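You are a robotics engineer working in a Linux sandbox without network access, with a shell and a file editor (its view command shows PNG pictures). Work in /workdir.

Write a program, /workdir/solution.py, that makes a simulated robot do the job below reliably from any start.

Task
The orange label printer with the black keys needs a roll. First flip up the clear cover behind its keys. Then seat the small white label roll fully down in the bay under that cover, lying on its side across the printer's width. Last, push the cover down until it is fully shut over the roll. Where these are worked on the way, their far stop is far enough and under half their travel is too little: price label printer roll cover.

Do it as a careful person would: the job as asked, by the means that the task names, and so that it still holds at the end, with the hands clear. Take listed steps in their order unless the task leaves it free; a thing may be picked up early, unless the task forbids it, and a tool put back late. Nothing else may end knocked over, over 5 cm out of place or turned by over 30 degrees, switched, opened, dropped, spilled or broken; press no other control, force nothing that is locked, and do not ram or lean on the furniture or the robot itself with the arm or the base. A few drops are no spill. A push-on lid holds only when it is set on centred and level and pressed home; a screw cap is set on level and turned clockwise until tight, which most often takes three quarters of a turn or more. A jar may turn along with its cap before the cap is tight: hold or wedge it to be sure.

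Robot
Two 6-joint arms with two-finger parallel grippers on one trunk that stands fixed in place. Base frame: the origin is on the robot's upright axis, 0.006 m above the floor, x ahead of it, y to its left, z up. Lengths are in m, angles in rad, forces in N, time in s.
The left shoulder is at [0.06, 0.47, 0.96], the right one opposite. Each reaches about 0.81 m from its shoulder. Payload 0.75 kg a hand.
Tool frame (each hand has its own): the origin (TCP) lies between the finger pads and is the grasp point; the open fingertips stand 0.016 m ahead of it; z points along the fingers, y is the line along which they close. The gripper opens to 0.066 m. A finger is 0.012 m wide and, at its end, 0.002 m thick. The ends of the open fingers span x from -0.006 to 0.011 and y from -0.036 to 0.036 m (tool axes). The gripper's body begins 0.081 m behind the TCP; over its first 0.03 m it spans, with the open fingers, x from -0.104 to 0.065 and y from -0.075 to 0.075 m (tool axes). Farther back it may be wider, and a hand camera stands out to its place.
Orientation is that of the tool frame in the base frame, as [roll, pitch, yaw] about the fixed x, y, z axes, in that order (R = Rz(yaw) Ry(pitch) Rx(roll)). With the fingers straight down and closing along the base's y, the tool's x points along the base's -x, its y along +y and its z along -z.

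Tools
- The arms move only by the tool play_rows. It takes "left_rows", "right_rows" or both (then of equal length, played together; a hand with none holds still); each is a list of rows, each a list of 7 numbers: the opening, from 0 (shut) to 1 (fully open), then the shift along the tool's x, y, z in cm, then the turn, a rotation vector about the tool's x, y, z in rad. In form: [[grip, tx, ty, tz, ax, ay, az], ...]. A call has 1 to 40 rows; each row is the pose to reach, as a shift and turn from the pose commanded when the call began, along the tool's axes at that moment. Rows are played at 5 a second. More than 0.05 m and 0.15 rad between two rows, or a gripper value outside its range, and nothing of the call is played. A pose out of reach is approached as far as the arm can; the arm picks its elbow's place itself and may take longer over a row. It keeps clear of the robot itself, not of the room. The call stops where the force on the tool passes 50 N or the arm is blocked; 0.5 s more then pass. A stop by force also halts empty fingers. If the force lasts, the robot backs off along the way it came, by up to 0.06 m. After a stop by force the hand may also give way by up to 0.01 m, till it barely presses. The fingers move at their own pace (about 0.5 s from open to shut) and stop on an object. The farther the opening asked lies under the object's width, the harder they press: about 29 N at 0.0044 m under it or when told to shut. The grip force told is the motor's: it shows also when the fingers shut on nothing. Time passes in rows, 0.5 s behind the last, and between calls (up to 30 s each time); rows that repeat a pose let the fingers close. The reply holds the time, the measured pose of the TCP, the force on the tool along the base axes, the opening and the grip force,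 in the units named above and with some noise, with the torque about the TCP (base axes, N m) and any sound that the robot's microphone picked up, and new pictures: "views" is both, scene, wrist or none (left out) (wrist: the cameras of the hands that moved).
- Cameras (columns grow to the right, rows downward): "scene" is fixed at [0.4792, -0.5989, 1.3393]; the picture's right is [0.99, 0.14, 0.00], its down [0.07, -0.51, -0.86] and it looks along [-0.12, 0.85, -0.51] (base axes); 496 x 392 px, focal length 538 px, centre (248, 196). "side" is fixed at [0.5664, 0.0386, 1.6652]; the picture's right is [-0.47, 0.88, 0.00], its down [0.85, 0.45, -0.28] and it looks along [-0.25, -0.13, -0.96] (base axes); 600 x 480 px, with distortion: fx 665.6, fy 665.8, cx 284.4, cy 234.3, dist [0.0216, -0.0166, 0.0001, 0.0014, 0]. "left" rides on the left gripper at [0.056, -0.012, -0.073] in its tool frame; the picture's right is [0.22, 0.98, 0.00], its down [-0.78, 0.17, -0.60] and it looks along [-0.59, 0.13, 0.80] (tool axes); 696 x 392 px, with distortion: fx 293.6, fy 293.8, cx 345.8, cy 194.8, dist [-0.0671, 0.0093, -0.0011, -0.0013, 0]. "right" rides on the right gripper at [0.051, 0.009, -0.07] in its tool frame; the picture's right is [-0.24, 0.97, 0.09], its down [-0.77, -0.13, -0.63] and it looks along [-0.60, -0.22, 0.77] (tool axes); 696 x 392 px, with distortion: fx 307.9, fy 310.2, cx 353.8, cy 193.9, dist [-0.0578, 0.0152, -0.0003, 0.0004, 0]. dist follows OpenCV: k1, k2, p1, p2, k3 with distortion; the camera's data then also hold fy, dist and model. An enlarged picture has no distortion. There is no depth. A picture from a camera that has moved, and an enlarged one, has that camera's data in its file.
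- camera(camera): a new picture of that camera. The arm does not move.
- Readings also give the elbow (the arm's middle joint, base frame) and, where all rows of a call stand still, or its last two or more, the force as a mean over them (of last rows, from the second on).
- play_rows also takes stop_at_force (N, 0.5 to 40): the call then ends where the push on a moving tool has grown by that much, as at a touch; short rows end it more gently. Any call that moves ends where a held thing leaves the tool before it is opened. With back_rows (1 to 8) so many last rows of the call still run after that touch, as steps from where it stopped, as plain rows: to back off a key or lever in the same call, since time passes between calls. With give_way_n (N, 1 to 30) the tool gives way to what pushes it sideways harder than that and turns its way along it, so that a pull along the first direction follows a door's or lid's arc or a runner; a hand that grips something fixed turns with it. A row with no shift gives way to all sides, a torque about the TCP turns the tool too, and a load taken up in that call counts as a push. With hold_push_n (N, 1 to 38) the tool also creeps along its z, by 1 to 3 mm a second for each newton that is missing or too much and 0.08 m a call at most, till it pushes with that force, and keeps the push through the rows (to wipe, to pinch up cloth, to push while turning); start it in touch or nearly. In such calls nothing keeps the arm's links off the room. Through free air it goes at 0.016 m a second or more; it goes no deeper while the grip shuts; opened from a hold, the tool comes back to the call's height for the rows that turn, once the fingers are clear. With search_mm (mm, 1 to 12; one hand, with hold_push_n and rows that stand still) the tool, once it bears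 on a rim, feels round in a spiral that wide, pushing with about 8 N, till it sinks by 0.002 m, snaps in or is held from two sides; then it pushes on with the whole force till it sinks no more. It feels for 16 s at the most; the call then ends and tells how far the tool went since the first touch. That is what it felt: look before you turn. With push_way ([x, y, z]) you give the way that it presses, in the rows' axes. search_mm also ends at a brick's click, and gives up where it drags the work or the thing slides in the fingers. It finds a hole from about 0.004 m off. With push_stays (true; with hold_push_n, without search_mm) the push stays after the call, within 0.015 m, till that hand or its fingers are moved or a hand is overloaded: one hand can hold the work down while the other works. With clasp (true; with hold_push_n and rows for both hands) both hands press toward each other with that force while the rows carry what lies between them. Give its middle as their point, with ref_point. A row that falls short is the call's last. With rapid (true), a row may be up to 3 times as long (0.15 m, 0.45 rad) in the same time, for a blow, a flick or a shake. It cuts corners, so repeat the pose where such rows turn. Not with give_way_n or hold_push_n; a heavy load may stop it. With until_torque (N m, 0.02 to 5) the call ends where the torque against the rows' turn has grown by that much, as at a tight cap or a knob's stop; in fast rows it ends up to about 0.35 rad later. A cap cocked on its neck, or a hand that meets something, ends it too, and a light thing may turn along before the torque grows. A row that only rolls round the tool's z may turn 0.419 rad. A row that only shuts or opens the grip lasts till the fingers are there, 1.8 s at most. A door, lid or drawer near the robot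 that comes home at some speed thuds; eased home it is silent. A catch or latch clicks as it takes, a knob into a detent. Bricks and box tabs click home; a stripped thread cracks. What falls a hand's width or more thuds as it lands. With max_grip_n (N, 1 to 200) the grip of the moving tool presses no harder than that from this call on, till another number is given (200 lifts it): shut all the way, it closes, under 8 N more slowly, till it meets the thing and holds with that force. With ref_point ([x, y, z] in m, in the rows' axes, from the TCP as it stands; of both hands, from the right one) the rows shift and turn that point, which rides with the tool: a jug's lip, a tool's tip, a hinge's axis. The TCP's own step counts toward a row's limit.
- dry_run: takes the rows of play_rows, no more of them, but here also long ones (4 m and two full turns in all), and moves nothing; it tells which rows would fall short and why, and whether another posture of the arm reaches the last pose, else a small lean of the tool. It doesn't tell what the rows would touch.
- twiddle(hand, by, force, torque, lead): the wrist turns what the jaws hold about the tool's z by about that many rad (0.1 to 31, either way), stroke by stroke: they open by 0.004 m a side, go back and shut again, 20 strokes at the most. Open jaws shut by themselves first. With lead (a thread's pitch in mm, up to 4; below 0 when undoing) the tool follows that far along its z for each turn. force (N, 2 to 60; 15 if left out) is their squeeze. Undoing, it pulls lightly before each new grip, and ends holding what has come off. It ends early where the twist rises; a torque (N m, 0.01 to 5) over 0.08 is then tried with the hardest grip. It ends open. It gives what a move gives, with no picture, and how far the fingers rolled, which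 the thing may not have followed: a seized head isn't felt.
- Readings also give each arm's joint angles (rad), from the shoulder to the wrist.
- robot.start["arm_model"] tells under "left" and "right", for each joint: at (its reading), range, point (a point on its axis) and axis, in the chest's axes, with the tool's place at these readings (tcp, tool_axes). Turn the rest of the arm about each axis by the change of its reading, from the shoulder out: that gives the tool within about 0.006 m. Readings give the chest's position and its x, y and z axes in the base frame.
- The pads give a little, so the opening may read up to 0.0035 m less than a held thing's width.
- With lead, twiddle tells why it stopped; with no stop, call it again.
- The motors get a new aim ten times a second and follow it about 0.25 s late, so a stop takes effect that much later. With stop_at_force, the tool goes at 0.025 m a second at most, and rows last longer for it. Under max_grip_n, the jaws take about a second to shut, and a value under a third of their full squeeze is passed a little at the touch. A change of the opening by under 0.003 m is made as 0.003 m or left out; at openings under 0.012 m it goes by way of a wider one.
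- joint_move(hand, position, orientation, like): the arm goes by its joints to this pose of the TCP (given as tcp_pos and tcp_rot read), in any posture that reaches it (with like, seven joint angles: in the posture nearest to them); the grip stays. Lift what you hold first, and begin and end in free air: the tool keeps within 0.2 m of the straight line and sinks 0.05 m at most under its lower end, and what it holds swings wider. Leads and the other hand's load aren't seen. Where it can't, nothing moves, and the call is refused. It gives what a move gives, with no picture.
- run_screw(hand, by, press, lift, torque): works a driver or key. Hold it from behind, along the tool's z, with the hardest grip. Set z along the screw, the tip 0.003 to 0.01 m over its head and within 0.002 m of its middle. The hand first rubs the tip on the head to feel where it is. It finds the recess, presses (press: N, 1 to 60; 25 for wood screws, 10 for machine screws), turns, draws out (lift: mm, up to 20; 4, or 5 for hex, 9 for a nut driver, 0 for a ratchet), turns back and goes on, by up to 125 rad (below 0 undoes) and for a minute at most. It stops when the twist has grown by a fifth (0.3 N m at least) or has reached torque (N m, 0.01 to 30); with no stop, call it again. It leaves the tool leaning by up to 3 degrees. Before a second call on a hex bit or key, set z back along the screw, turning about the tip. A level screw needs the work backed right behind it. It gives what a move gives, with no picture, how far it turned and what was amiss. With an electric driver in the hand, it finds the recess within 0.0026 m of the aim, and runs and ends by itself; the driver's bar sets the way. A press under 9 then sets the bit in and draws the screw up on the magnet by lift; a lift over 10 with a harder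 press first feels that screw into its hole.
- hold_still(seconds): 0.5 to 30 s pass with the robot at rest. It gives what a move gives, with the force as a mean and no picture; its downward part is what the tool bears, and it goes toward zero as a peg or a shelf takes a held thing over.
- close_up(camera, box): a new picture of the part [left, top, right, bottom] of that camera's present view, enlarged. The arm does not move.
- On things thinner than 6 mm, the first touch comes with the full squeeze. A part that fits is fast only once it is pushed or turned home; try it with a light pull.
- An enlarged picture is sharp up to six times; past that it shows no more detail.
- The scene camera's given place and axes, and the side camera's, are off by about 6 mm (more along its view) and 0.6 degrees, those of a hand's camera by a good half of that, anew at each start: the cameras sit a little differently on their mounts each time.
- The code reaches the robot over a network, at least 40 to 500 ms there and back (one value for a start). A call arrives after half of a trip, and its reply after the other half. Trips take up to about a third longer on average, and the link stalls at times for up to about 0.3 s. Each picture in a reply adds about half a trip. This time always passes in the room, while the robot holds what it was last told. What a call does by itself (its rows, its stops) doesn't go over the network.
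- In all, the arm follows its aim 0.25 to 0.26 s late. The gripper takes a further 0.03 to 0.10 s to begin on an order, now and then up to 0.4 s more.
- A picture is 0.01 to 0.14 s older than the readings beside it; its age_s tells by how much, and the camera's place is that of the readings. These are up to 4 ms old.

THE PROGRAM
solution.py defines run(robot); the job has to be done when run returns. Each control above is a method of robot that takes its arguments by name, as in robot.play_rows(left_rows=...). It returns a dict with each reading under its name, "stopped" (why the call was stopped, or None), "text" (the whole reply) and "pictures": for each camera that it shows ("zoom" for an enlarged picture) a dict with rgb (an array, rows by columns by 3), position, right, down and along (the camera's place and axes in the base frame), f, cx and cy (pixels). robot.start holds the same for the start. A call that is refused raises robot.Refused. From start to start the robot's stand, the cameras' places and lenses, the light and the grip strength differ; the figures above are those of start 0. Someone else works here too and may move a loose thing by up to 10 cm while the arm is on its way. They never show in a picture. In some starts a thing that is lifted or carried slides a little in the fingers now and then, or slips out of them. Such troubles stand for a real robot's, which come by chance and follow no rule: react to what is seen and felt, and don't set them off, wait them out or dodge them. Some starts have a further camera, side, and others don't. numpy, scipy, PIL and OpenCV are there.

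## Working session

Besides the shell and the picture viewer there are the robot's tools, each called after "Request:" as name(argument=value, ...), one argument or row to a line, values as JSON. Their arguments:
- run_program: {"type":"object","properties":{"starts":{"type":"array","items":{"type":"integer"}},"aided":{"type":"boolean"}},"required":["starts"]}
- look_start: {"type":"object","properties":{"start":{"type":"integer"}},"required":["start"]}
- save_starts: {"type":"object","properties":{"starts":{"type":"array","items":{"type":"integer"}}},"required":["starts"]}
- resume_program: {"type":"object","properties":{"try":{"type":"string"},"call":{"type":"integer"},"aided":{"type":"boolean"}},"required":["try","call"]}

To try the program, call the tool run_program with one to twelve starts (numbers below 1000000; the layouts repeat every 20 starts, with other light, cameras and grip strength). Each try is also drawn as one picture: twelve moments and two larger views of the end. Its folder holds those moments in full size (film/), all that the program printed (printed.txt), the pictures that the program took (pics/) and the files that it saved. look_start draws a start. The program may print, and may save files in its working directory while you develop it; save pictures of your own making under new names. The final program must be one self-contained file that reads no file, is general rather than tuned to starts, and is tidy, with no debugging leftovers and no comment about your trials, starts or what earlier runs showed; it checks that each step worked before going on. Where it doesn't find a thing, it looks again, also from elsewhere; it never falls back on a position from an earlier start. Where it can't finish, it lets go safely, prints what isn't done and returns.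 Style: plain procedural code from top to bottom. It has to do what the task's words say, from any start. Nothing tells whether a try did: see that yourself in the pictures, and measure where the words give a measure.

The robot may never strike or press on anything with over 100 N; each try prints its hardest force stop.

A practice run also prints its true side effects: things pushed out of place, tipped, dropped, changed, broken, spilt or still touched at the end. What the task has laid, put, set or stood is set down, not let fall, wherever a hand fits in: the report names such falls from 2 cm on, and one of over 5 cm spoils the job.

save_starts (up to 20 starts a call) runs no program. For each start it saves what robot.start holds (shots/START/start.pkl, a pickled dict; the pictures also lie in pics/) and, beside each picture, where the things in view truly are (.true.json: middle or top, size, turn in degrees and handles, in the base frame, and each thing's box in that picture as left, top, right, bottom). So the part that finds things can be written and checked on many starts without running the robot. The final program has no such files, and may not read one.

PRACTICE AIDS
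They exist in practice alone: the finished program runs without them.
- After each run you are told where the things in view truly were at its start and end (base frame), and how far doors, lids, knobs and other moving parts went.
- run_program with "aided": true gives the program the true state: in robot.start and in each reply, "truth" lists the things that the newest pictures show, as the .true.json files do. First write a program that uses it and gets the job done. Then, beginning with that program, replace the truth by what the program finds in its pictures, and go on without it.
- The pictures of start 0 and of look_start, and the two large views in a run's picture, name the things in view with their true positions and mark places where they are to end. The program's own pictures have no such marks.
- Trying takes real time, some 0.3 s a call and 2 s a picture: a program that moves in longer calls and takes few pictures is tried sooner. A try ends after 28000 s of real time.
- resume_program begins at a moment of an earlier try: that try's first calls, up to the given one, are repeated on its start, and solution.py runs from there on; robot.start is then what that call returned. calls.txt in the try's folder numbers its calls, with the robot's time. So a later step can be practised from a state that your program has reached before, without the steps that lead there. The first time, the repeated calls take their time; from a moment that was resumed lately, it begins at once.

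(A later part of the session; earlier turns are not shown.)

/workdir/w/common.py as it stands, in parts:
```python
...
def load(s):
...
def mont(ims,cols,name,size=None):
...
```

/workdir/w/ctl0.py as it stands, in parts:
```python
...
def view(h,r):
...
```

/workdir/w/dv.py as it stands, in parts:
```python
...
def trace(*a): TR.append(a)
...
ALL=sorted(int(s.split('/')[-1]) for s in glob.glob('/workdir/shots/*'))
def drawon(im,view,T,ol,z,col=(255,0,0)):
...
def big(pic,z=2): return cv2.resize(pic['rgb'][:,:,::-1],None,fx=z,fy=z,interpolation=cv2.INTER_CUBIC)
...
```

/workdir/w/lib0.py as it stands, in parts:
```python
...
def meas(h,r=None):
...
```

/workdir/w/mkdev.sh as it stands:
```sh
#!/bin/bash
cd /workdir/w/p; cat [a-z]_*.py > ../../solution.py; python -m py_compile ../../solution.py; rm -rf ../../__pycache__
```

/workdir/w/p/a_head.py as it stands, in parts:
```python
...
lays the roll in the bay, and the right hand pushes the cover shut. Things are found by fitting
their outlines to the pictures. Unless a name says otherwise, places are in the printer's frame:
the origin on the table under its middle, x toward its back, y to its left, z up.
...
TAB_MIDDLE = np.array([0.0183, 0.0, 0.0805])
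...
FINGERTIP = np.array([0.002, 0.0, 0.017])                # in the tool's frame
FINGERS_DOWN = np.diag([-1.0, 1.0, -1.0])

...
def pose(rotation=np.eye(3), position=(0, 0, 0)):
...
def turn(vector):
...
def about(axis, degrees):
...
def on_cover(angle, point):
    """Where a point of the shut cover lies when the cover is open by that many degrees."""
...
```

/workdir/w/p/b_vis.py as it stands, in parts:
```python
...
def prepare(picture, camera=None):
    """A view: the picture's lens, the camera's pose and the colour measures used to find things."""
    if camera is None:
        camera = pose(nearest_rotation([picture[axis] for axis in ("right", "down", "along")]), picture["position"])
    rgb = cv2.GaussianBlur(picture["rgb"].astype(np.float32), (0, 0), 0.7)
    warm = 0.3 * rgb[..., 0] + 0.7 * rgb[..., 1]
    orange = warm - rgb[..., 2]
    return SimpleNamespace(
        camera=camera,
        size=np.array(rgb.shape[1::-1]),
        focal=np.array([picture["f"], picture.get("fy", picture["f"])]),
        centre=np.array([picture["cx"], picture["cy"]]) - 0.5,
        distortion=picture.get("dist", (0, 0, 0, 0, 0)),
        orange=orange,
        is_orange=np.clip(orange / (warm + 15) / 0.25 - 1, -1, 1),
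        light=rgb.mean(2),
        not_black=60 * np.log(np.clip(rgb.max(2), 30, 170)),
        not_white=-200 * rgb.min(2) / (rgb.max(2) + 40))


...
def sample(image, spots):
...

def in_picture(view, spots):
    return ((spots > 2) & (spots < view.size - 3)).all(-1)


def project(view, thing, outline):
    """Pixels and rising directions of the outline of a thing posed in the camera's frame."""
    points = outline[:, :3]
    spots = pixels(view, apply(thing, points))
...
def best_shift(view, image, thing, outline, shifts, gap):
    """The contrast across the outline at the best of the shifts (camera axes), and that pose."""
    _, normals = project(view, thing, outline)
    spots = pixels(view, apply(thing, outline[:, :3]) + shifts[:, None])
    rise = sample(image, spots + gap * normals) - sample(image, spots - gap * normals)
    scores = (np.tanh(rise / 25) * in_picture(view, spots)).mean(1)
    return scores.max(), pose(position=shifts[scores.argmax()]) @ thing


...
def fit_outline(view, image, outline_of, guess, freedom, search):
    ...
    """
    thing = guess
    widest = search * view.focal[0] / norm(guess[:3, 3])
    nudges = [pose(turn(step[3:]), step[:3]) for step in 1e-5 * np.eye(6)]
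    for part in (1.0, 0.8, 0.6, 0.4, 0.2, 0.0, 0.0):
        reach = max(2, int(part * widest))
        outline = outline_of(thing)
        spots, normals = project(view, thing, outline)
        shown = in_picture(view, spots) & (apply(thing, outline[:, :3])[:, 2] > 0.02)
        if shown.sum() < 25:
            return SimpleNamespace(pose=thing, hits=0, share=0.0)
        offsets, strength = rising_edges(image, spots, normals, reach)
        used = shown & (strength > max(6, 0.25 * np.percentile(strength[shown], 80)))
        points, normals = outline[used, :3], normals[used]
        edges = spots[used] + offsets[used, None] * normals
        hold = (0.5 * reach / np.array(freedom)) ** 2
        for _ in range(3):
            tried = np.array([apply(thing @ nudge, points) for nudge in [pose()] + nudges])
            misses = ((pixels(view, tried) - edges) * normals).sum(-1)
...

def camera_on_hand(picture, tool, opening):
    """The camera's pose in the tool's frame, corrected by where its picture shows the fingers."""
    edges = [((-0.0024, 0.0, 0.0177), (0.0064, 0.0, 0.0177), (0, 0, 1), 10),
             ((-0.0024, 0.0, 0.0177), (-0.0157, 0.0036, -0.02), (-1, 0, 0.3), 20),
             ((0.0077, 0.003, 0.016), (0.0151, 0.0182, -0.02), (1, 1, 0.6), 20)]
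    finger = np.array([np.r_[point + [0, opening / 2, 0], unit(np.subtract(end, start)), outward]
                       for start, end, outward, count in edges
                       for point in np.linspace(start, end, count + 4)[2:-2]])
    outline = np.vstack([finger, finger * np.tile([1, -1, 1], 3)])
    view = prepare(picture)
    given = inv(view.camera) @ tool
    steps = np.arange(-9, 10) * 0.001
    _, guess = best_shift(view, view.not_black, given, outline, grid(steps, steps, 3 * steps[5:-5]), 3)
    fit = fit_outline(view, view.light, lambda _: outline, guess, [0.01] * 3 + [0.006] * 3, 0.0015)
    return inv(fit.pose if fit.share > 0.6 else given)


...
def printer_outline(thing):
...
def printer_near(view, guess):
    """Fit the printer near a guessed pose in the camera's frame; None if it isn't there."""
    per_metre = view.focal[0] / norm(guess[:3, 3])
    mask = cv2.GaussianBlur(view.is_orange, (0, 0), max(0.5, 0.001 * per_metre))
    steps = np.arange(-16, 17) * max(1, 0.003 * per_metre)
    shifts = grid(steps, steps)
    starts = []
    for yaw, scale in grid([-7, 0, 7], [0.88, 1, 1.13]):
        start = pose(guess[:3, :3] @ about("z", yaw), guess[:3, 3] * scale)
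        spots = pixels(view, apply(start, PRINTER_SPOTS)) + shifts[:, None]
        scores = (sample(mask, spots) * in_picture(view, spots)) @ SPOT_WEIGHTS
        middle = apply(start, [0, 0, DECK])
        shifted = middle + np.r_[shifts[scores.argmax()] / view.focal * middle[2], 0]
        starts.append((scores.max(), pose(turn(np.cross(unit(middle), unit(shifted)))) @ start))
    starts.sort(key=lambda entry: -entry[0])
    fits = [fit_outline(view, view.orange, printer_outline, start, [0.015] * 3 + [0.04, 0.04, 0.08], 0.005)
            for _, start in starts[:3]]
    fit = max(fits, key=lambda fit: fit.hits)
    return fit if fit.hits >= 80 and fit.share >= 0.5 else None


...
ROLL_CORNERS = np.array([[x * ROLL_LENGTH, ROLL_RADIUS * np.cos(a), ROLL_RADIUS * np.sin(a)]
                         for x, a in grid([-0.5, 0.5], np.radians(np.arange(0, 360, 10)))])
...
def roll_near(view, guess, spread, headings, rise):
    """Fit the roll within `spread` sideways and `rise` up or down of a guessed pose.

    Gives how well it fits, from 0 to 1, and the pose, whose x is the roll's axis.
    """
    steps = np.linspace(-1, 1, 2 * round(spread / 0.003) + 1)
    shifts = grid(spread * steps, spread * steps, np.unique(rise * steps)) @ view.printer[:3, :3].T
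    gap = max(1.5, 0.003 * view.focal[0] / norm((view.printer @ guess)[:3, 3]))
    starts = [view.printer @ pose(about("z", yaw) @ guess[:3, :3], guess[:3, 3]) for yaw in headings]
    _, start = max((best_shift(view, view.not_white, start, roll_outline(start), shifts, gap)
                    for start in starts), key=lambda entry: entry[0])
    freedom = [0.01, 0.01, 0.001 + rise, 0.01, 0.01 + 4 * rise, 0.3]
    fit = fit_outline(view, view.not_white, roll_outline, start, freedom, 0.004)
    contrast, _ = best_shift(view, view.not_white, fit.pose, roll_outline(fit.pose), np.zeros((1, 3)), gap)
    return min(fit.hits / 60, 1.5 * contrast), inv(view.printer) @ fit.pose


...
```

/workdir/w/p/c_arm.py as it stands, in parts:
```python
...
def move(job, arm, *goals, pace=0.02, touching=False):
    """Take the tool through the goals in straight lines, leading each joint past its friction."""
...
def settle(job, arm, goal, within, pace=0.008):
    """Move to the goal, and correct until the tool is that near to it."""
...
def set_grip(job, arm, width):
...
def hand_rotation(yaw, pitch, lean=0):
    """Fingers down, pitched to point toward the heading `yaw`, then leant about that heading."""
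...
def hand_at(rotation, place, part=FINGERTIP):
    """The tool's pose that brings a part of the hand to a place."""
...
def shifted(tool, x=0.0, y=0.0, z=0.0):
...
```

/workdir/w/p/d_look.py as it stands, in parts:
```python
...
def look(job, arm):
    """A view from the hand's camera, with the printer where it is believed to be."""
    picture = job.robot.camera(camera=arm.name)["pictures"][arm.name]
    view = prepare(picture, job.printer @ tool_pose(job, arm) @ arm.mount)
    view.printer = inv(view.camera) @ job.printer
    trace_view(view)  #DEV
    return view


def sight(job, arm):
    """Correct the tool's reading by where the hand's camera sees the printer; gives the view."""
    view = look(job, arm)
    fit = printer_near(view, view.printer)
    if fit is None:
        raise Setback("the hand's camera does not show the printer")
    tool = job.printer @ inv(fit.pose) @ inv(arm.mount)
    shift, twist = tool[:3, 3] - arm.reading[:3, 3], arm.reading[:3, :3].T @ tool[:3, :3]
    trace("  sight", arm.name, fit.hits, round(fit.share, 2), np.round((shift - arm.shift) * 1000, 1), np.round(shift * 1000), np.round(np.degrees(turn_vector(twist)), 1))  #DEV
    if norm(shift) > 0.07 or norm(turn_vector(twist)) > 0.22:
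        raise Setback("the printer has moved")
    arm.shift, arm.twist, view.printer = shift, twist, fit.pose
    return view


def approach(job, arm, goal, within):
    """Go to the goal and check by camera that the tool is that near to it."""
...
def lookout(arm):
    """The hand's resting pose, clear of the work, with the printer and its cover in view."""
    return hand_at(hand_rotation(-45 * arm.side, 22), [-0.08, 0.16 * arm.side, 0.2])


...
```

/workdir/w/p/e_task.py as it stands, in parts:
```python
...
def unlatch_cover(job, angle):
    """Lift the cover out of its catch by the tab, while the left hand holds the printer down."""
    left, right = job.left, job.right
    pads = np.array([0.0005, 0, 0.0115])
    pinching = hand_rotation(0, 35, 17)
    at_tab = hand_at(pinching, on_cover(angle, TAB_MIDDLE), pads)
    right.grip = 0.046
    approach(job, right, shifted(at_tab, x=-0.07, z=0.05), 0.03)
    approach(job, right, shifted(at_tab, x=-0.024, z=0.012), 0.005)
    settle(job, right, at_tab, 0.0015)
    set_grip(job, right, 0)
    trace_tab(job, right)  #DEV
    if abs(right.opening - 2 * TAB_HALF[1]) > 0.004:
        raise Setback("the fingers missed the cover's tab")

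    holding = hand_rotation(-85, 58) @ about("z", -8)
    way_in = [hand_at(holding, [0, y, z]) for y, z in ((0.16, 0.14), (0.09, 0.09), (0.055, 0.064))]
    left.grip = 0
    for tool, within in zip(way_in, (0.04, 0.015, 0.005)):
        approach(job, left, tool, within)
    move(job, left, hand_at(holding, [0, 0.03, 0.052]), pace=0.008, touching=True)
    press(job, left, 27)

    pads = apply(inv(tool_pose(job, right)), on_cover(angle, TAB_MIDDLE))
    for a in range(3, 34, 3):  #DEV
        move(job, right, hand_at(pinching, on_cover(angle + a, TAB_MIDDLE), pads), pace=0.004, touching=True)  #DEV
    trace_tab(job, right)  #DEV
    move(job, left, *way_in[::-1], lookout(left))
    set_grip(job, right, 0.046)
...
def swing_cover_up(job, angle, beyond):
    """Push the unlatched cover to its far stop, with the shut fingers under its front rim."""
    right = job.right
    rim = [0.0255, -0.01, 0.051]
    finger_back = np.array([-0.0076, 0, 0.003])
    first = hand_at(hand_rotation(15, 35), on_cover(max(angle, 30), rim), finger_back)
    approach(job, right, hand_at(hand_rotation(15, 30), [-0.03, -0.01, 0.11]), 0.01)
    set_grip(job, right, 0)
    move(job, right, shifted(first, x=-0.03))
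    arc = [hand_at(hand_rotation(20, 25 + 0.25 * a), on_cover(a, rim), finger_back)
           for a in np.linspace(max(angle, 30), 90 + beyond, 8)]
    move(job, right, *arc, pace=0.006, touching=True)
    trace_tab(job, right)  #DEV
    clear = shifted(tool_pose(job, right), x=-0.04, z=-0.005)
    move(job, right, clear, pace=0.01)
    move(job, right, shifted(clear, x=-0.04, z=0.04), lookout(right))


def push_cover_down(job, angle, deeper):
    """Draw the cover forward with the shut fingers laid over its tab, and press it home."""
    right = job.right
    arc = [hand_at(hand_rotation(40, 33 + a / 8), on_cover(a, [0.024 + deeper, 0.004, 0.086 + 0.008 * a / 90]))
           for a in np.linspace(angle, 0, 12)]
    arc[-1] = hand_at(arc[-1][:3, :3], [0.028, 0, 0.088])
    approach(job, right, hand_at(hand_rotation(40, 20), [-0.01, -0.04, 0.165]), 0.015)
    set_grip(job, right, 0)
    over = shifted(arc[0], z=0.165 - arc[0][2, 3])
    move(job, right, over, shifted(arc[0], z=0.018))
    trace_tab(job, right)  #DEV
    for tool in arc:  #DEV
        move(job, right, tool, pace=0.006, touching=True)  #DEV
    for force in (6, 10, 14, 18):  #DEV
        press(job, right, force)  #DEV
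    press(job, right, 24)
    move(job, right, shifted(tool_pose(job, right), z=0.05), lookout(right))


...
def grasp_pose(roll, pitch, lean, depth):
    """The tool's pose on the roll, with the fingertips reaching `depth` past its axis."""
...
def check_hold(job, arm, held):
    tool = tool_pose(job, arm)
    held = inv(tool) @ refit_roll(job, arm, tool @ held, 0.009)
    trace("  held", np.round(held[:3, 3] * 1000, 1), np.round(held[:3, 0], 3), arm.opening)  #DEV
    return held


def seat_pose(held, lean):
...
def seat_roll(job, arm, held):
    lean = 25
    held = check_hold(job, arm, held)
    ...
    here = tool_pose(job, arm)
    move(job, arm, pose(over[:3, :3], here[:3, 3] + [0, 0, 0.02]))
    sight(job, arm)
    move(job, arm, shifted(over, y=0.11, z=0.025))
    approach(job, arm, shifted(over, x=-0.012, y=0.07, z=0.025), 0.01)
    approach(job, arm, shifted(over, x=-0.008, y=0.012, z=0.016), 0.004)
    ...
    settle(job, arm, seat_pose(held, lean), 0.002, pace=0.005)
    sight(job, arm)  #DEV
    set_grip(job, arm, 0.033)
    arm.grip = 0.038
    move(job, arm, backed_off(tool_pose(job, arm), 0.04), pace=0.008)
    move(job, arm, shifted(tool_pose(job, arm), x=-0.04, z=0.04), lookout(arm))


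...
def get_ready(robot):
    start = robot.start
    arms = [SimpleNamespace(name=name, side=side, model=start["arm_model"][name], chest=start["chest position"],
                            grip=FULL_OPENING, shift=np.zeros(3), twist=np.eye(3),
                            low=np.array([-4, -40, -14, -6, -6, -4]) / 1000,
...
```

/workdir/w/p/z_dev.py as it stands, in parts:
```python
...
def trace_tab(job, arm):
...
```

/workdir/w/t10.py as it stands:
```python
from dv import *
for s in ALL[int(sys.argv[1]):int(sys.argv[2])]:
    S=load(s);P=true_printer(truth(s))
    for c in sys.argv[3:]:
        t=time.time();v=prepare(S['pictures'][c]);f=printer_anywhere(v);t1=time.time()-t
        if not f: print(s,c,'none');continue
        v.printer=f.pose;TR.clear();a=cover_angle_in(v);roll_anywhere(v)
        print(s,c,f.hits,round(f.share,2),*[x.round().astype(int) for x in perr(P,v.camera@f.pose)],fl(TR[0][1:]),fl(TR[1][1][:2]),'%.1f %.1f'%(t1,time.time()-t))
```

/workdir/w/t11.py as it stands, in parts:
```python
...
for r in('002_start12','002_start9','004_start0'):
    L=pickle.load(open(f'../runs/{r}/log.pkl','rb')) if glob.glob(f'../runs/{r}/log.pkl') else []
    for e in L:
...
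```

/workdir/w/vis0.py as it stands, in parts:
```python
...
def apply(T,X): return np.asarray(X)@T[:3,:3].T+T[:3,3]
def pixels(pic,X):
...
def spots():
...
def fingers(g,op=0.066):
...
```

Request:
run_program(
  starts=[1],
  aided=true,
)

```text
start 1: the program ran to its end; ended at 33 s after 19 calls; force stops 0; side effects: labeller lid is still touched; picture: runs/009_start1/film.png
truly, at the start (base frame, m): price label printer roll cover middle [0.474, -0.037, 0.878], turned to -0.0 degrees (shut 0.0, open 90.0); label roll middle [0.444, 0.102, 0.818], turned -84.0 degrees; label printer's roll bay top [0.479, -0.036, 0.854], turned -84.0 degrees; price label printer print key middle [0.345, -0.084, 0.832], slid to -0.0 (shut 0.0, open 0.002); price label printer nine key middle [0.365, -0.082, 0.837], slid to -0.0 (shut 0.0, open 0.002); price label printer zero key middle [0.341, -0.05, 0.832], slid to -0.0 (shut 0.0, open 0.002); price label printer six key middle [0.385, -0.08, 0.841], slid to -0.0 (shut 0.0, open 0.002); price label printer eight key middle [0.361, -0.048, 0.837], slid to -0.0 (shut 0.0, open 0.002); price label printer five key middle [0.381, -0.046, 0.841], slid to -0.0 (shut 0.0, open 0.002); price label printer three key middle [0.405, -0.078, 0.846], slid to -0.0 (shut 0.0, open 0.002); price label printer clear key middle [0.338, -0.017, 0.832], slid to -0.0 (shut 0.0, open 0.002); price label printer two key middle [0.401, -0.044, 0.846], slid to -0.0 (shut 0.0, open 0.002); price label printer seven key middle [0.358, -0.015, 0.837], slid to -0.0 (shut 0.0, open 0.002); price label printer four key middle [0.378, -0.012, 0.841], slid to -0.0 (shut 0.0, open 0.002); price label printer one key middle [0.398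, -0.01, 0.846], slid to -0.0 (shut 0.0, open 0.002); price label printer middle [0.424, -0.042, 0.832], turned -84.0 degrees
truly, at the end (base frame, m): price label printer roll cover middle [0.475, -0.037, 0.878], turned to 0.0 degrees (shut 0.0, open 90.0); label roll middle [0.444, 0.102, 0.818], turned -84.0 degrees; label printer's roll bay top [0.479, -0.037, 0.855], turned -84.0 degrees; price label printer two key middle [0.401, -0.045, 0.846], slid to -0.0 (shut 0.0, open 0.002); price label printer middle [0.424, -0.042, 0.832], turned -84.0 degrees; price label printer three key middle [0.405, -0.078, 0.846], slid to -0.0 (shut 0.0, open 0.002); price label printer one key middle [0.398, -0.011, 0.846], slid to -0.0 (shut 0.0, open 0.002); price label printer five key middle [0.381, -0.047, 0.842], slid to -0.0 (shut 0.0, open 0.002); price label printer six key middle [0.385, -0.08, 0.841], slid to -0.0 (shut 0.0, open 0.002); price label printer four key middle [0.378, -0.013, 0.842], slid to -0.0 (shut 0.0, open 0.002); price label printer eight key middle [0.361, -0.049, 0.837], slid to -0.0 (shut 0.0, open 0.002); price label printer nine key middle [0.365, -0.083, 0.837], slid to -0.0 (shut 0.0, open 0.002); price label printer seven key middle [0.358, -0.015, 0.837], slid to -0.0 (shut 0.0, open 0.002); price label printer zero key middle [0.342, -0.051, 0.832], slid to -0.0 (shut 0.0, open 0.002); price label printer print key middle [0.345, -0.085, 0.832], slid to -0.0 (shut 0.0, open 0.002); price label printer clear key middle [0.338, -0.017, 0.832], slid to -0.0 (shut 0.0, open 0.002)
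truly, parts that move: price label printer roll cover turns from 0 (shut) to 90 (open) degrees: -0 at the start, -0 to -0 on the way, 0 at the end; price label printer print key slides from 0 (shut) to 2 (open) mm: -0 at the start, -0 to -0 on the way, -0 at the end; price label printer nine key slides from 0 (shut) to 2 (open) mm: -0 at the start, -0 to -0 on the way, -0 at the end; price label printer zero key slides from 0 (shut) to 2 (open) mm: -0 at the start, -0 to -0 on the way, -0 at the end; price label printer six key slides from 0 (shut) to 2 (open) mm: -0 at the start, -0 to -0 on the way, -0 at the end; price label printer eight key slides from 0 (shut) to 2 (open) mm: -0 at the start, -0 to -0 on the way, -0 at the end; price label printer five key slides from 0 (shut) to 2 (open) mm: -0 at the start, -0 to -0 on the way, -0 at the end; price label printer three key slides from 0 (shut) to 2 (open) mm: -0 at the start, -0 to -0 on the way, -0 at the end
 left, tool, within)
    ~~~~~~~~^^^^^^^^^^^^^^^^^^^^^^^^^
  File "solution.py", line 599, in approach
    view = sight(job, arm)
  File "solution.py", line 585, in sight
    raise Setback("the hand's camera does not show the printer")
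<run_path>.Setback: the hand's camera does not show the printer
```

```bash
cd /workdir/w && cat > sv.py <<'E'
# show views: sv.py run [call numbers]
from dv import *
d=glob.glob(f'/workdir/runs/{sys.argv[1]}*')[0];L=pickle.load(open(d+'/log.pkl','rb'))
N=[int(x) for x in sys.argv[2:]];ims=[]
for e in L:
    if e['name']=='camera' and (not N or e['n'] in N or (len(N)==2 and N[1]<0 and N[0]<=e['n']<=-N[1])):
        p=list(e['r']['pictures'].values())[0];v=prepare(p);im=big(p,2);w=e.get('view',{})
        if 'printer' in w: drawon(im,v,w['printer'],printer_outline,2)
        if 'roll' in w: drawon(im,v,w['printer']@w['roll'],roll_outline,2,(0,160,0))
        cv2.putText(im,f"{e['n']} {e['kw']['camera']}",(10,50),0,1.6,(0,255,255),3);ims.append(im)
c=1 if len(ims)==1 else 2 if len(ims)<5 else 3 if len(ims)<13 else 4
w={1:1200,2:800,3:600,4:480}[c];mont(ims,c,'a.png',(w,w*392//696))
E
cat ../runs/009_start1/out.txt | head -30; python sv.py 009
```

```text
  3       true ((0 (0.519 -0.032 0.856)) (0.444 0.102 0.818))
  3 printer (0.4204 -0.03597 0.8108) 6.234
  4 approac/m l t 7.5 tip (-81 161 200) err (-1 0.7 0.2) ++---- (1 -1 -17 -3 -7 -4) F (-6 12 -4) 0.0659
  5   sight left 321 0.85 (-5.9 9.4 5) (-6 9 5) (1.8 1.5 3.4)
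  6 approac/m r t 11 tip (-80 -161 200) err (-0.2 -1 0.2) -+++-- (-2 1 -1 3 -1 -3) F (-1 1 6) 0.0659
  7   sight right 348 0.89 (-0.4 0.1 3.9) (0 0 4) (-1.3 2.1 -1.5)
  7 tab 0 0.94 1
  8 approac/m r t 15.4 tip (-51 1 124) err (-1.2 -0.7 -1.5) ++--++ (1 -1 -17 -1 -2 -2) F (-5 -14 -1) 0.046
  9   sight right 264 1 (4.5 -4 -0.2) (4 -4 4) (2.3 0.6 -1.4)
 10 approac/m r t 18.2 tip (-4 3 87) err (-0.7 1.1 -0.6) -+-+-- (-6 -4 -13 5 -7 -13) F (-9 -12 3) 0.046
 11   sight right 173 0.77 (-0.1 0.2 -0.7) (4 -4 3) (2.3 0.5 -1.3)
 12 settle/m r t 21.2 tip (19 2 74) err (-1.6 -0.1 -1.2) -+-+-- (-4 -2 -18 -13 -2 2) F (-12 -13 3) 0.046
 13 settle/m r t 22.5 tip (18 2 74) err (-1.7 0.8 -1) 0+--++ (-6 -2 -20 -8 2 0) F (-12 -14 2) 0.046
 14 settle/m r t 23.9 tip (19 3 74) err (-1.3 1.5 -1.1) -0--+0 (-7 -4 -17 -14 2 -2) F (-10 -8 4) 0.046
 15 settle/m r t 25.4 tip (19 1 73) err (-1.5 -0.6 -2.1) --+-0- (-8 -42 -1 -14 -5 4) F (5 12 -5) 0.046
 16 grip right 0 0.0293
 17       true ((0 (0.519 -0.032 0.857)) (0.444 0.102 0.818))
 18 approac/m l t 31.7 tip (2 161 141) err (2.2 0.8 1) -+-++- (-1 -1 -11 13 4 -4) F (-12 5 1) 0
 19 Traceback (most recent call last):
  File "solution.py", line 914, in run
    _run(_Robot(robot))
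    ~~~~^^^^^^^^^^^^^^^
  File "solution.py", line 874, in run
    open_cover(job)
    ~~~~~~~~~~^^^^^
  File "solution.py", line 747, in open_cover
    unlatch_cover(job, max(angle, 0))
    ~~~~~~~~~~~~~^^^^^^^^^^^^^^^^^^^^
  File "solution.py", line 691, in unlatch_cover
    approach(job, left, tool, within)
```

View /workdir/w/a.png

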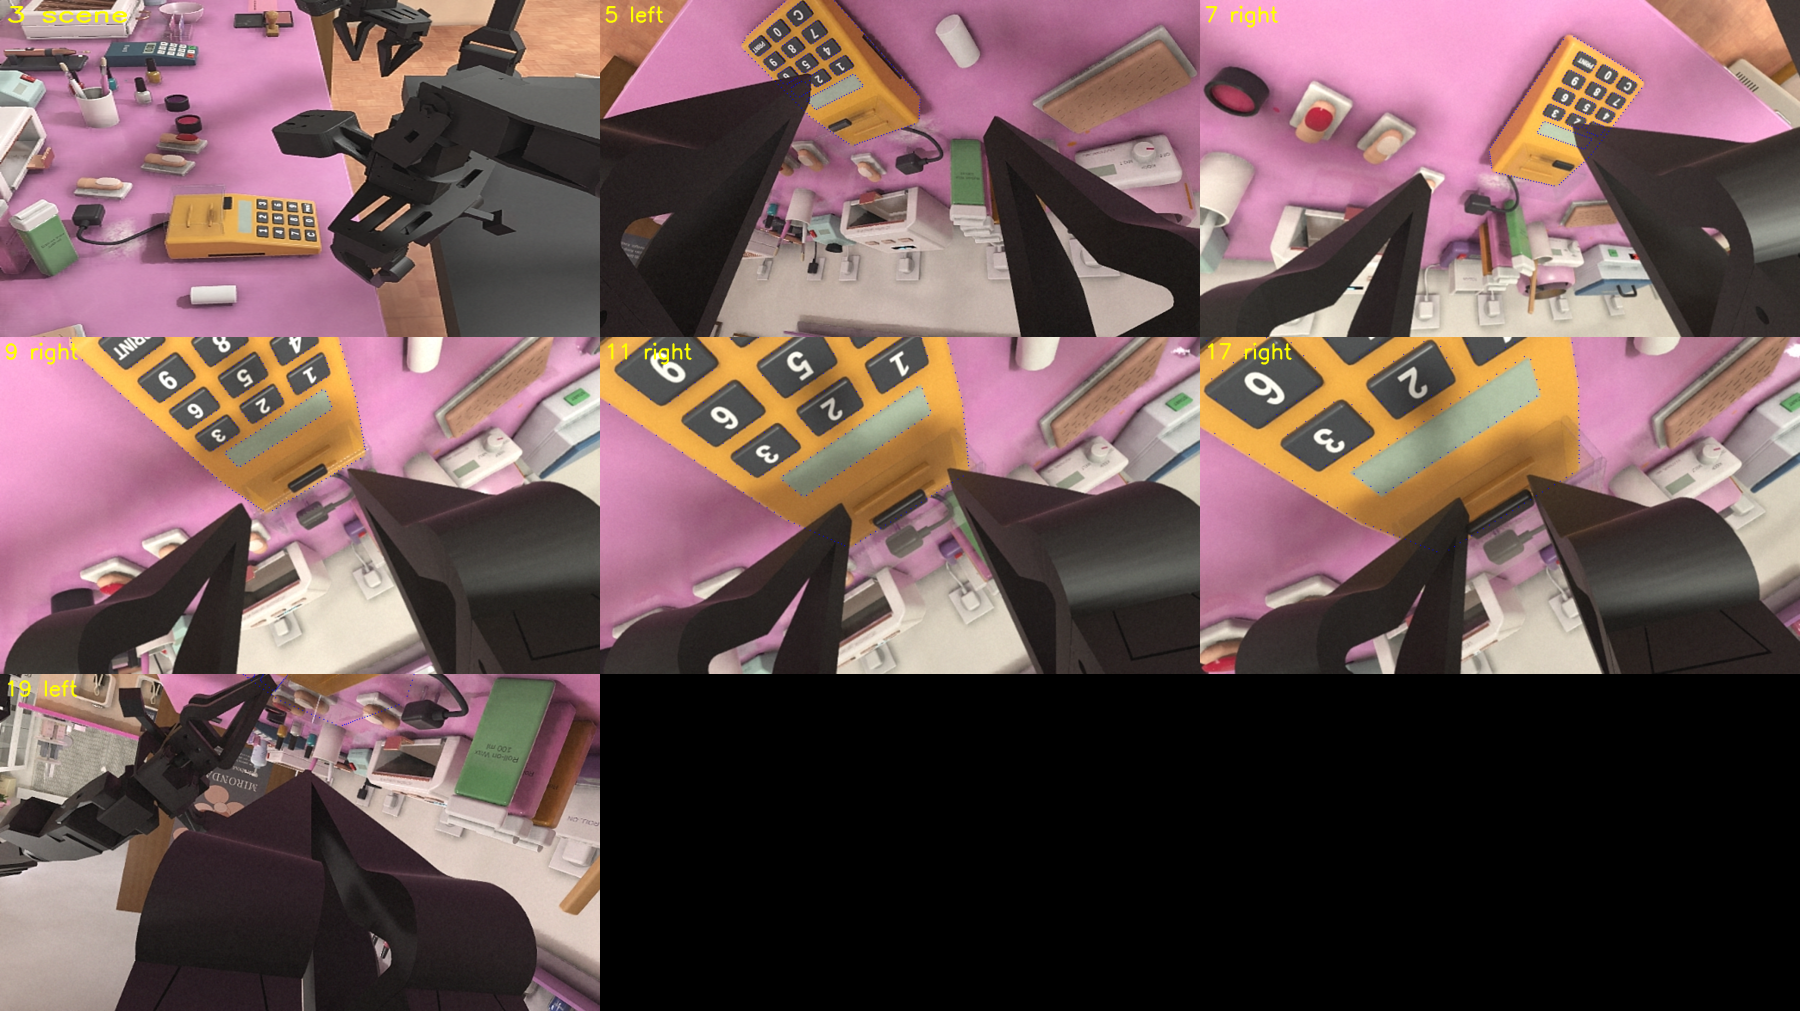

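```bash
cd /workdir/w && cat > t15.py <<'E'
import vis0
from dv import *
M={'left':[],'right':[]}
for h in M:
    D=[]
    for s in ALL:
        S=load(s);T=vis0.meas(h,S);p=S['pictures'][h];a=camera_on_hand(p,T,S[h+'_opening']);v=prepare(p)
        lens=SimpleNamespace(**{k:x for k,x in vars(v).items() if np.size(x)<100});M[h].append((a,lens))
        z=a[:3,2];D.append(np.r_[a[:3,3]*1000,np.degrees([np.arctan2(-z[0],z[2]),np.arcsin(z[1]),np.arctan2(a[1,1],a[1,0])]),v.focal[0],pixels(v,apply(inv(a),FINGERTIP))])
    D=np.array(D);print(h,D.min(0).round(),D.mean(0).round(),D.max(0).round(),D[1].round(),D[15].round(),sep='\n')
pickle.dump(M,open('mounts.pkl','wb'))
E
python t15.py
```

```text
left
[ 42. -23. -78.  30.   4.   6. 256. 283. 128.]
[ 51. -14. -69.  34.   8.  12. 299. 352. 170.]
[ 63.  -5. -60.  40.  12.  18. 335. 380. 205.]
[ 52. -16. -72.  39.   9.  11. 334. 352. 128.]
[ 56. -22. -73.  33.   7.   9. 328. 379. 189.]
right
[ 40.   5. -77.  30. -13. -18. 261. 297. 118.]
[ 49.  14. -69.  36.  -9. -13. 302. 347. 158.]
[ 60.  23. -63.  41.  -4.  -7. 352. 404. 197.]
[ 53.  20. -77.  32. -10. -17. 302. 344. 187.]
[ 44.  16. -69.  32. -10.  -8. 308. 354. 160.]
```

```bash
cd /workdir/w && cat > vw.py <<'E'
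from dv import *
M=pickle.load(open('mounts.pkl','rb'))
def occl(mount,lens,op,extra=None):
    im=np.zeros(lens.size[::-1],np.uint8)
    for s in(-1,1):
        X=np.array([[x,s*(op/2+y),z] for x,y,z in [(-.0024,0,.0177),(.0064,0,.0177),(.0077,.003,.016),(-.0157,.0036,-.02),(.0151,.0182,-.02),(.0151,0,-.02),(-.028,0,-.05),(-.028,.028,-.04),(.022,.028,-.04),(.022,0,-.045),(-.028,.028,-.07),(-.028,0,-.07)]])
        cv2.fillConvexPoly(im,cv2.convexHull(pixels(lens,apply(inv(mount),X)).astype(np.int32)),1)
    if extra is not None: cv2.fillConvexPoly(im,cv2.convexHull(pixels(lens,apply(inv(mount),extra)).astype(np.int32)),1)
    return im
def vis(h,tool,op,name='',pts=None,extra=None):
    N=[];E=[];K=[];rng=np.random.default_rng(0)
    for mount,lens in M[h]:
        im=occl(mount,lens,op,extra)
        for k in range(3):
            T=inv(tool@pose(turn(rng.normal(0,.02,3)),rng.normal(0,.003,3))@mount);ol=printer_outline(T);uv,n=project(lens,T,ol)
            free=lambda uv:in_picture(lens,uv)&(sample(im,uv[None])[0]==0)
            ok=free(uv);N.append(ok.sum())
            J=np.array([((pixels(lens,apply(T@pose(turn(d[3:]),d[:3]),ol[ok,:3]))-uv[ok])*n[ok]).sum(1)/1e-5 for d in np.eye(6)*1e-5])
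            C=inv(J@J.T/max(1,ok.sum())*10/0.5**2+np.eye(6)*100);p=apply(tool,FINGERTIP);A=np.c_[np.eye(3),np.cross(np.eye(3),p).T]
            E.append(np.sqrt(np.trace(A@C@A.T))*1000)
            if pts is not None: K.append(free(pixels(lens,apply(T,pts))))
    print(name.ljust(26),'n',np.percentile(N,[0,5,50]).astype(int),'err',np.percentile(E,[50,95,100]).round(1),np.mean(K,0).round(2) if K else '')
E
cat > t16.py <<'E'
from vw import *
pts=np.array([on_cover(a,TAB_MIDDLE+[0,y,0]) for a in(0,45,90) for y in(-.017,.017)]+[[.035,.141,.013],[-.065,.141,.013],[.135,.141,.013],[.035,.24,.013],[.055,-.03,.06]])
for h,s in(('left',1),('right',-1)):
  for az,p,pos in((45,22,(-.08,.16,.2)),(52,15,(-.08,.16,.2)),(52,8,(-.08,.16,.2)),(48,10,(-.11,.16,.22)),(52,10,(-.11,.18,.22)),(52,5,(-.11,.18,.22))):
    vis(h,hand_at(hand_rotation(-az*s,p),np.array(pos)*[1,s,1]),.066,f'{h} {az} {p} {pos}',pts)
for p,y,z in((58,.16,.14),(40,.15,.12),(35,.15,.12),(58,.09,.09),(50,.09,.08),(45,.1,.085),(58,.055,.064),(58,.07,.064)):
    vis('left',hand_at(hand_rotation(-85,p)@about('z',-8),[0,y,z]),0,f'hold {p} {y} {z}')
at_tab=hand_at(hand_rotation(0,35,17),TAB_MIDDLE,np.array([0.0005,0,0.0115]))
for x,z in((-.07,.05),(-.07,.035),(-.024,.012),(0,0)): vis('right',shifted(at_tab,x=x,z=z),.046,f'tab {x} {z}')
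for p in(30,22): vis('right',hand_at(hand_rotation(15,p),[-0.03,-0.01,0.11]),.066,f'swing {p}')
for p,pos in((20,[-0.01,-0.04,0.165]),(12,[-0.01,-0.04,0.165]),(20,[-0.02,-0.05,0.14]),(25,[-0.01,-0.06,0.12])): vis('right',hand_at(hand_rotation(40,p),pos),.066,f'push {p} {pos}')
G=hand_rotation(-90,42,25);held=inv(grasp_pose(pose(),42,0,.009));over=seat_pose(held,25)
for x,y,z in((-.02,.141,-.005),(-.012,.07,.025),(-.012,.07,.015),(-.008,.035,.015),(-.008,.012,.016),(0,0,0)): vis('left',shifted(over,x,y,z),.027,f'seat {x} {y} {z}',extra=apply(held,ROLL_CORNERS))
E
python t16.py
```

```text
left 45 22 (-0.08, 0.16, 0.2) n [307 329 362] err [3.5 3.9 4.1] [0.96 1.   1.   1.   1.   1.   1.   0.42 1.   0.92 1.  ]
left 52 15 (-0.08, 0.16, 0.2) n [275 291 329] err [3.7 4.3 4.4] [1.   1.   1.   1.   1.   1.   1.   0.86 0.92 0.97 1.  ]
left 52 8 (-0.08, 0.16, 0.2) n [213 234 280] err [3.9 4.5 4.7] [1.   1.   1.   1.   1.   1.   1.   0.97 0.18 1.   1.  ]
left 48 10 (-0.11, 0.16, 0.22) n [262 285 324] err [4.7 5.3 5.5] [1.   1.   1.   1.   1.   1.   1.   1.   0.32 1.   1.  ]
left 52 10 (-0.11, 0.18, 0.22) n [235 262 314] err [5.1 5.8 5.9] [1.   1.   1.   1.   1.   1.   1.   1.   0.31 1.   1.  ]
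left 52 5 (-0.11, 0.18, 0.22) n [206 226 304] err [5.2 6.  6.1] [1.   1.   1.   1.   1.   1.   1.   1.   0.39 1.   1.  ]
right 45 22 (-0.08, 0.16, 0.2) n [234 306 349] err [3.4 3.7 4. ] [1.   0.97 1.   1.   1.   1.   0.03 0.71 1.   0.   1.  ]
right 52 15 (-0.08, 0.16, 0.2) n [238 280 321] err [3.7 4.2 4.4] [1.   1.   1.   1.   1.   1.   0.68 0.01 1.   0.15 1.  ]
right 52 8 (-0.08, 0.16, 0.2) n [203 226 271] err [3.9 4.5 4.7] [1.   1.   1.   1.   1.   1.   0.77 0.   1.   0.19 1.  ]
right 48 10 (-0.11, 0.16, 0.22) n [249 276 317] err [4.7 5.3 5.5] [1.   1.   1.   1.   1.   1.   0.83 0.   1.   0.17 1.  ]
right 52 10 (-0.11, 0.18, 0.22) n [232 257 307] err [5.1 5.7 6. ] [1.   1.   1.   1.   1.   1.   0.95 0.   1.   0.46 1.  ]
right 52 5 (-0.11, 0.18, 0.22) n [216 236 311] err [5.3 5.8 6.2] [1.   1.   1.   1.   1.   1.   0.95 0.   1.   0.47 1.  ]
hold 58 0.16 0.14          n [ 70 128 282] err [2.  2.6 3.3] 
hold 40 0.15 0.12          n [317 334 364] err [1.9 2.1 2.2] 
hold 35 0.15 0.12          n [299 325 356] err [2.  2.3 2.4] 
hold 58 0.09 0.09          n [172 216 322] err [0.8 0.9 1. ] 
hold 50 0.09 0.08          n [262 290 348] err [0.8 0.9 1. ] 
hold 45 0.1 0.085          n [290 307 351] err [1.  1.1 1.1] 
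hold 58 0.055 0.064        n [234 259 330] err [0.5 0.6 0.7] 
hold 58 0.07 0.064         n [250 281 345] err [0.6 0.7 0.8] 
tab -0.07 0.05             n [ 95 145 211] err [1.  1.1 1.4] 
tab -0.07 0.035            n [128 182 239] err [0.8 0.9 1. ] 
tab -0.024 0.012           n [ 75 111 150] err [0.4 0.5 0.8] 
tab 0 0                    n [ 53  77 109] err [0.3 0.5 0.5] 
swing 30                   n [ 80 123 178] err [0.8 0.9 0.9] 
swing 22                   n [ 98 143 200] err [0.8 0.9 1. ] 
push 20 [-0.01, -0.04, 0.165] n [ 49  70 144] err [1.8 2.9 6.9] 
push 12 [-0.01, -0.04, 0.165] n [ 73 110 198] err [1.8 2.1 3. ] 
push 20 [-0.02, -0.05, 0.14] n [ 89 134 214] err [1.3 1.4 2.1] 
push 25 [-0.01, -0.06, 0.12] n [ 77 122 194] err [1.  1.1 1.7] 
seat -0.02 0.141 -0.005    n [ 7 26 36] err [ 14.2 105.9 142.6] 
seat -0.012 0.07 0.025     n [113 155 279] err [0.9 1.  1.1] 
seat -0.012 0.07 0.015     n [ 68 111 232] err [0.8 0.9 1. ] 
seat -0.008 0.035 0.015    n [ 82 126 223] err [0.6 0.8 0.9] 
seat -0.008 0.012 0.016    n [ 90 122 199] err [0.6 0.7 0.9] 
seat 0 0 0                 n [ 29  54 125] err [  0.6   0.9 100. ] 
```

```bash
cd /workdir/w && cat > ed.py <<'E'
import glob
def rep(a,b,n=1):
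    hit=[f for f in glob.glob('/workdir/w/p/*.py') if a in open(f).read()]
    assert len(hit)==1,(a,hit)
    s=open(hit[0]).read();assert n is None or s.count(a)==n,(a,s.count(a));open(hit[0],'w').write(s.replace(a,b))
def func(name,text):
    import re
    for f in glob.glob('/workdir/w/p/[a-y]*.py'):
        s=open(f).read();m=re.search(r'^def '+name+r'\(.*?(?=\n\n\n|\Z)',s,re.S|re.M)
        if m:
            e=m.end()+(0 if text else 3)
            open(f,'w').write(s[:m.start()]+text.strip('\n')+s[e:]+('\n' if m.end()==len(s) else ''));return
    raise KeyError(name)
E
python - <<'E'
from ed import *
rep("        size=np.array(rgb.shape[1::-1]),\n","        size=np.array(rgb.shape[1::-1]),  #DEV\n        free=np.pad(np.ones(np.subtract(warm.shape, 6), np.float32), 3),\n")
func('in_picture','''def in_picture(view, spots):
    return sample(view.free, spots).reshape(spots.shape[:-1]) > 0.5


def hide(view, corners):
    """Leave out the part of the picture that a convex body (camera frame) covers."""
    cv2.fillConvexPoly(view.free, cv2.convexHull(pixels(view, corners).round().astype(np.int32)), 0)''')
rep('''FINGERS_DOWN =''','''FINGER = np.array([                                      # one finger's corners, y from its pad
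    (-0.0024, 0, 0.0177), (0.0064, 0, 0.0177), (0.0077, 0.003, 0.016), (-0.0157, 0.0036, -0.02),
    (0.0151, 0.0182, -0.02), (0.0151, 0, -0.02), (0.022, 0.028, -0.04), (0.022, 0, -0.045),
    (-0.028, 0.028, -0.04), (-0.028, 0, -0.05), (-0.028, 0.028, -0.07), (-0.028, 0, -0.07)])
FINGERS_DOWN =''')
rep('''def camera_on_hand(''','''def fingers(opening):
    """The corners of both fingers in the tool's frame."""
    finger = FINGER + [0, opening / 2, 0]
    return finger, finger * [1, -1, 1]


def camera_on_hand(''')
rep('''    view.printer = inv(view.camera) @ job.printer
    trace_view''','''    view.printer = inv(view.camera) @ job.printer
    for finger in fingers(arm.opening):
        hide(view, apply(inv(arm.mount), finger))
    trace_view''')
rep('''    view = look(job, arm)
    fit = printer_near(view, view.printer)''','''    view = look(job, arm)
    if arm.held is not None:
        hide(view, apply(inv(arm.mount) @ arm.held, ROLL_CORNERS))
    fit = printer_near(view, view.printer)''')
rep("fit.hits >= 80 and fit.share >= 0.5","fit.hits >= 60 and fit.share >= 0.5")
rep("twist=np.eye(3),","twist=np.eye(3), held=None,")
rep("hand_rotation(-45 * arm.side, 22)","hand_rotation(-48 * arm.side, 18)")
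rep("shifted(at_tab, x=-0.07, z=0.05)","shifted(at_tab, x=-0.075, z=0.035)")
rep("shifted(at_tab, x=-0.024, z=0.012)","shifted(at_tab, x=-0.028, z=0.012)")
rep("pads = np.array([0.0005, 0, 0.0115])","pads = np.array([-0.0005, 0, 0.012])")
rep("settle(job, right, at_tab, 0.0015)","settle(job, right, at_tab, 0.002)")
rep('''    holding = hand_rotation(-85, 58) @ about("z", -8)
    way_in = [hand_at(holding, [0, y, z]) for y, z in ((0.16, 0.14), (0.09, 0.09), (0.055, 0.064))]
''','''    *way_in, on_display = [hand_at(hand_rotation(-85, pitch) @ about("z", -8), [0, y, z]) for pitch, y, z in
                           ((42, 0.15, 0.12), (54, 0.09, 0.08), (58, 0.055, 0.064), (58, 0.03, 0.052))]
''')
rep("hand_at(holding, [0, 0.03, 0.052])","on_display")
rep("hand_at(hand_rotation(15, 30), [-0.03, -0.01, 0.11])","hand_at(hand_rotation(15, 30), [-0.04, -0.01, 0.10])")
rep("hand_at(hand_rotation(40, 20), [-0.01, -0.04, 0.165])","hand_at(hand_rotation(40, 20), [-0.02, -0.05, 0.14])")
rep('''    move(job, arm, pose(over[:3, :3], here[:3, 3] + [0, 0, 0.02]))
    sight(job, arm)
    move(job, arm, shifted(over, y=0.11, z=0.025))
    approach(job, arm, shifted(over, x=-0.012, y=0.07, z=0.025), 0.01)''','''    move(job, arm, pose(over[:3, :3], here[:3, 3] + [0, 0, 0.02]), shifted(over, x=-0.02, y=0.12, z=0.035))
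    approach(job, arm, shifted(over, x=-0.02, y=0.09, z=0.035), 0.02)''')
rep('''    trace("  held"''','''    arm.held = held
    trace("  held"''')
rep('''    set_grip(job, arm, 0.033)
''','''    set_grip(job, arm, 0.033)
    arm.held = None
''')
rep("    sight(job, arm)  #DEV\n","    trace_tab(job, arm)  #DEV\n")
rep("return min(fit.hits / 60, 1.5 * contrast), inv(view.printer) @ fit.pose","return min(fit.share, 1.5 * contrast), inv(view.printer) @ fit.pose")
rep('''    scores = (np.tanh(rise / 25) * in_picture(view, spots)).mean(1)
''','''    shown = in_picture(view, spots)
    scores = (np.tanh(rise / 25) * shown).mean(1) / np.maximum(shown.mean(1), 0.7)
''')
E
./mkdev.sh; python t10.py 0 2 scene right
```

```text
0 scene 391 1.0 [ 3  4 13] [0 0 0] (0.2 0.98 1) ((1 (35 141 13) 0) (1 (35 141 13) 0)) 0.4 0.6
0 right 386 1.0 [ 10 -23   2] [-3 -1  0] (-0.1 0.96 1) ((0.67 (186 -211 13) 171) (0.52 (161 -275 13) 77)) 0.4 0.6
1 scene 382 0.98 [-4  6  6] [0 0 0] (-0.1 0.97 1) ((1 (35 141 14) 1) (1 (35 141 14) 1)) 0.4 0.6
1 right 279 0.72 [ 8  6 -1] [ 1 -2 -2] (0 0.57 0.6) ((0.6 (108 -200 14) 163) (0.5 (149 -3 13) 103)) 0.4 0.6
```

Request:
run_program(
  starts=[1],
  aided=true,
)

```text
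start 1: the program ran to its end; ended at 142 s after 73 calls; force stops 0; side effects: label roll is still touched; picture: runs/010_start1/film.png
truly, at the start (base frame, m): price label printer roll cover middle [0.474, -0.037, 0.878], turned to -0.0 degrees (shut 0.0, open 90.0); label roll middle [0.444, 0.102, 0.818], turned -84.0 degrees; label printer's roll bay top [0.479, -0.036, 0.854], turned -84.0 degrees; price label printer print key middle [0.345, -0.084, 0.832], slid to -0.0 (shut 0.0, open 0.002); price label printer nine key middle [0.365, -0.082, 0.837], slid to -0.0 (shut 0.0, open 0.002); price label printer zero key middle [0.341, -0.05, 0.832], slid to -0.0 (shut 0.0, open 0.002); price label printer six key middle [0.385, -0.08, 0.841], slid to -0.0 (shut 0.0, open 0.002); price label printer eight key middle [0.361, -0.048, 0.837], slid to -0.0 (shut 0.0, open 0.002); price label printer five key middle [0.381, -0.046, 0.841], slid to -0.0 (shut 0.0, open 0.002); price label printer three key middle [0.405, -0.078, 0.846], slid to -0.0 (shut 0.0, open 0.002); price label printer clear key middle [0.338, -0.017, 0.832], slid to -0.0 (shut 0.0, open 0.002); price label printer two key middle [0.401, -0.044, 0.846], slid to -0.0 (shut 0.0, open 0.002); price label printer seven key middle [0.358, -0.015, 0.837], slid to -0.0 (shut 0.0, open 0.002); price label printer four key middle [0.378, -0.012, 0.841], slid to -0.0 (shut 0.0, open 0.002); price label printer one key middle [0.398, -0.01, 0.846], slid to -0.0 (shut 0.0, open 0.002); price label printer middle [0.424, -0.042, 0.832], turned -84.0 degrees
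truly, at the end (base frame, m): price label printer roll cover middle [0.552, -0.027, 0.901], turned to 90.0 degrees (shut 0.0, open 90.0); label roll middle [0.463, 0.072, 0.872], turned 6.0 degrees; label printer's roll bay top [0.491, -0.035, 0.854], turned -82.0 degrees; price label printer one key middle [0.409, -0.013, 0.846], slid to -0.0 (shut 0.0, open 0.002); price label printer four key middle [0.39, -0.015, 0.841], slid to -0.0 (shut 0.0, open 0.002); price label printer middle [0.437, -0.043, 0.832], turned -82.0 degrees; price label printer two key middle [0.414, -0.046, 0.846], slid to -0.0 (shut 0.0, open 0.002); price label printer seven key middle [0.37, -0.018, 0.837], slid to -0.0 (shut 0.0, open 0.002); price label printer five key middle [0.394, -0.049, 0.841], slid to -0.0 (shut 0.0, open 0.002); price label printer clear key middle [0.35, -0.021, 0.832], slid to -0.0 (shut 0.0, open 0.002); price label printer eight key middle [0.374, -0.052, 0.837], slid to -0.0 (shut 0.0, open 0.002); price label printer three key middle [0.419, -0.08, 0.846], slid to -0.0 (shut 0.0, open 0.002); price label printer cord middle [0.591, -0.015, 0.824]; price label printer six key middle [0.399, -0.083, 0.841], slid to -0.0 (shut 0.0, open 0.002); price label printer zero key middle [0.355, -0.055, 0.832], slid to -0.0 (shut 0.0, open 0.002); price label printer nine key middle [0.379, -0.085, 0.837], slid to -0.0 (shut 0.0, open 0.002)
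truly, parts that move: price label printer roll cover turns from 0 (shut) to 90 (open) degrees: -0 at the start, -0 to 90 on the way, 90 at the end; price label printer print key slides from 0 (shut) to 2 (open) mm: -0 at the start, -0 to -0 on the way, -0 at the end; price label printer nine key slides from 0 (shut) to 2 (open) mm: -0 at the start, -0 to -0 on the way, -0 at the end; price label printer zero key slides from 0 (shut) to 2 (open) mm: -0 at the start, -0 to -0 on the way, -0 at the end; price label printer six key slides from 0 (shut) to 2 (open) mm: -0 at the start, -0 to -0 on the way, -0 at the end; price label printer eight key slides from 0 (shut) to 2 (open) mm: -0 at the start, -0 to -0 on the way, -0 at the end; price label printer five key slides from 0 (shut) to 2 (open) mm: -0 at the start, -0 to -0 on the way, -0 at the end; price label printer three key slides from 0 (shut) to 2 (open) mm: -0 at the start, -0 to -0 on the way, -0 at the end
~^^^^^^^^^^^^^^^^^^^^^^^^^^^^^^^^^^^^^^^^^^^^^^^^^^^^^^^^^
  File "solution.py", line 620, in approach
    view = sight(job, arm)
  File "solution.py", line 606, in sight
    raise Setback("the hand's camera does not show the printer")
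<run_path>.Setback: the hand's camera does not show the printer
```

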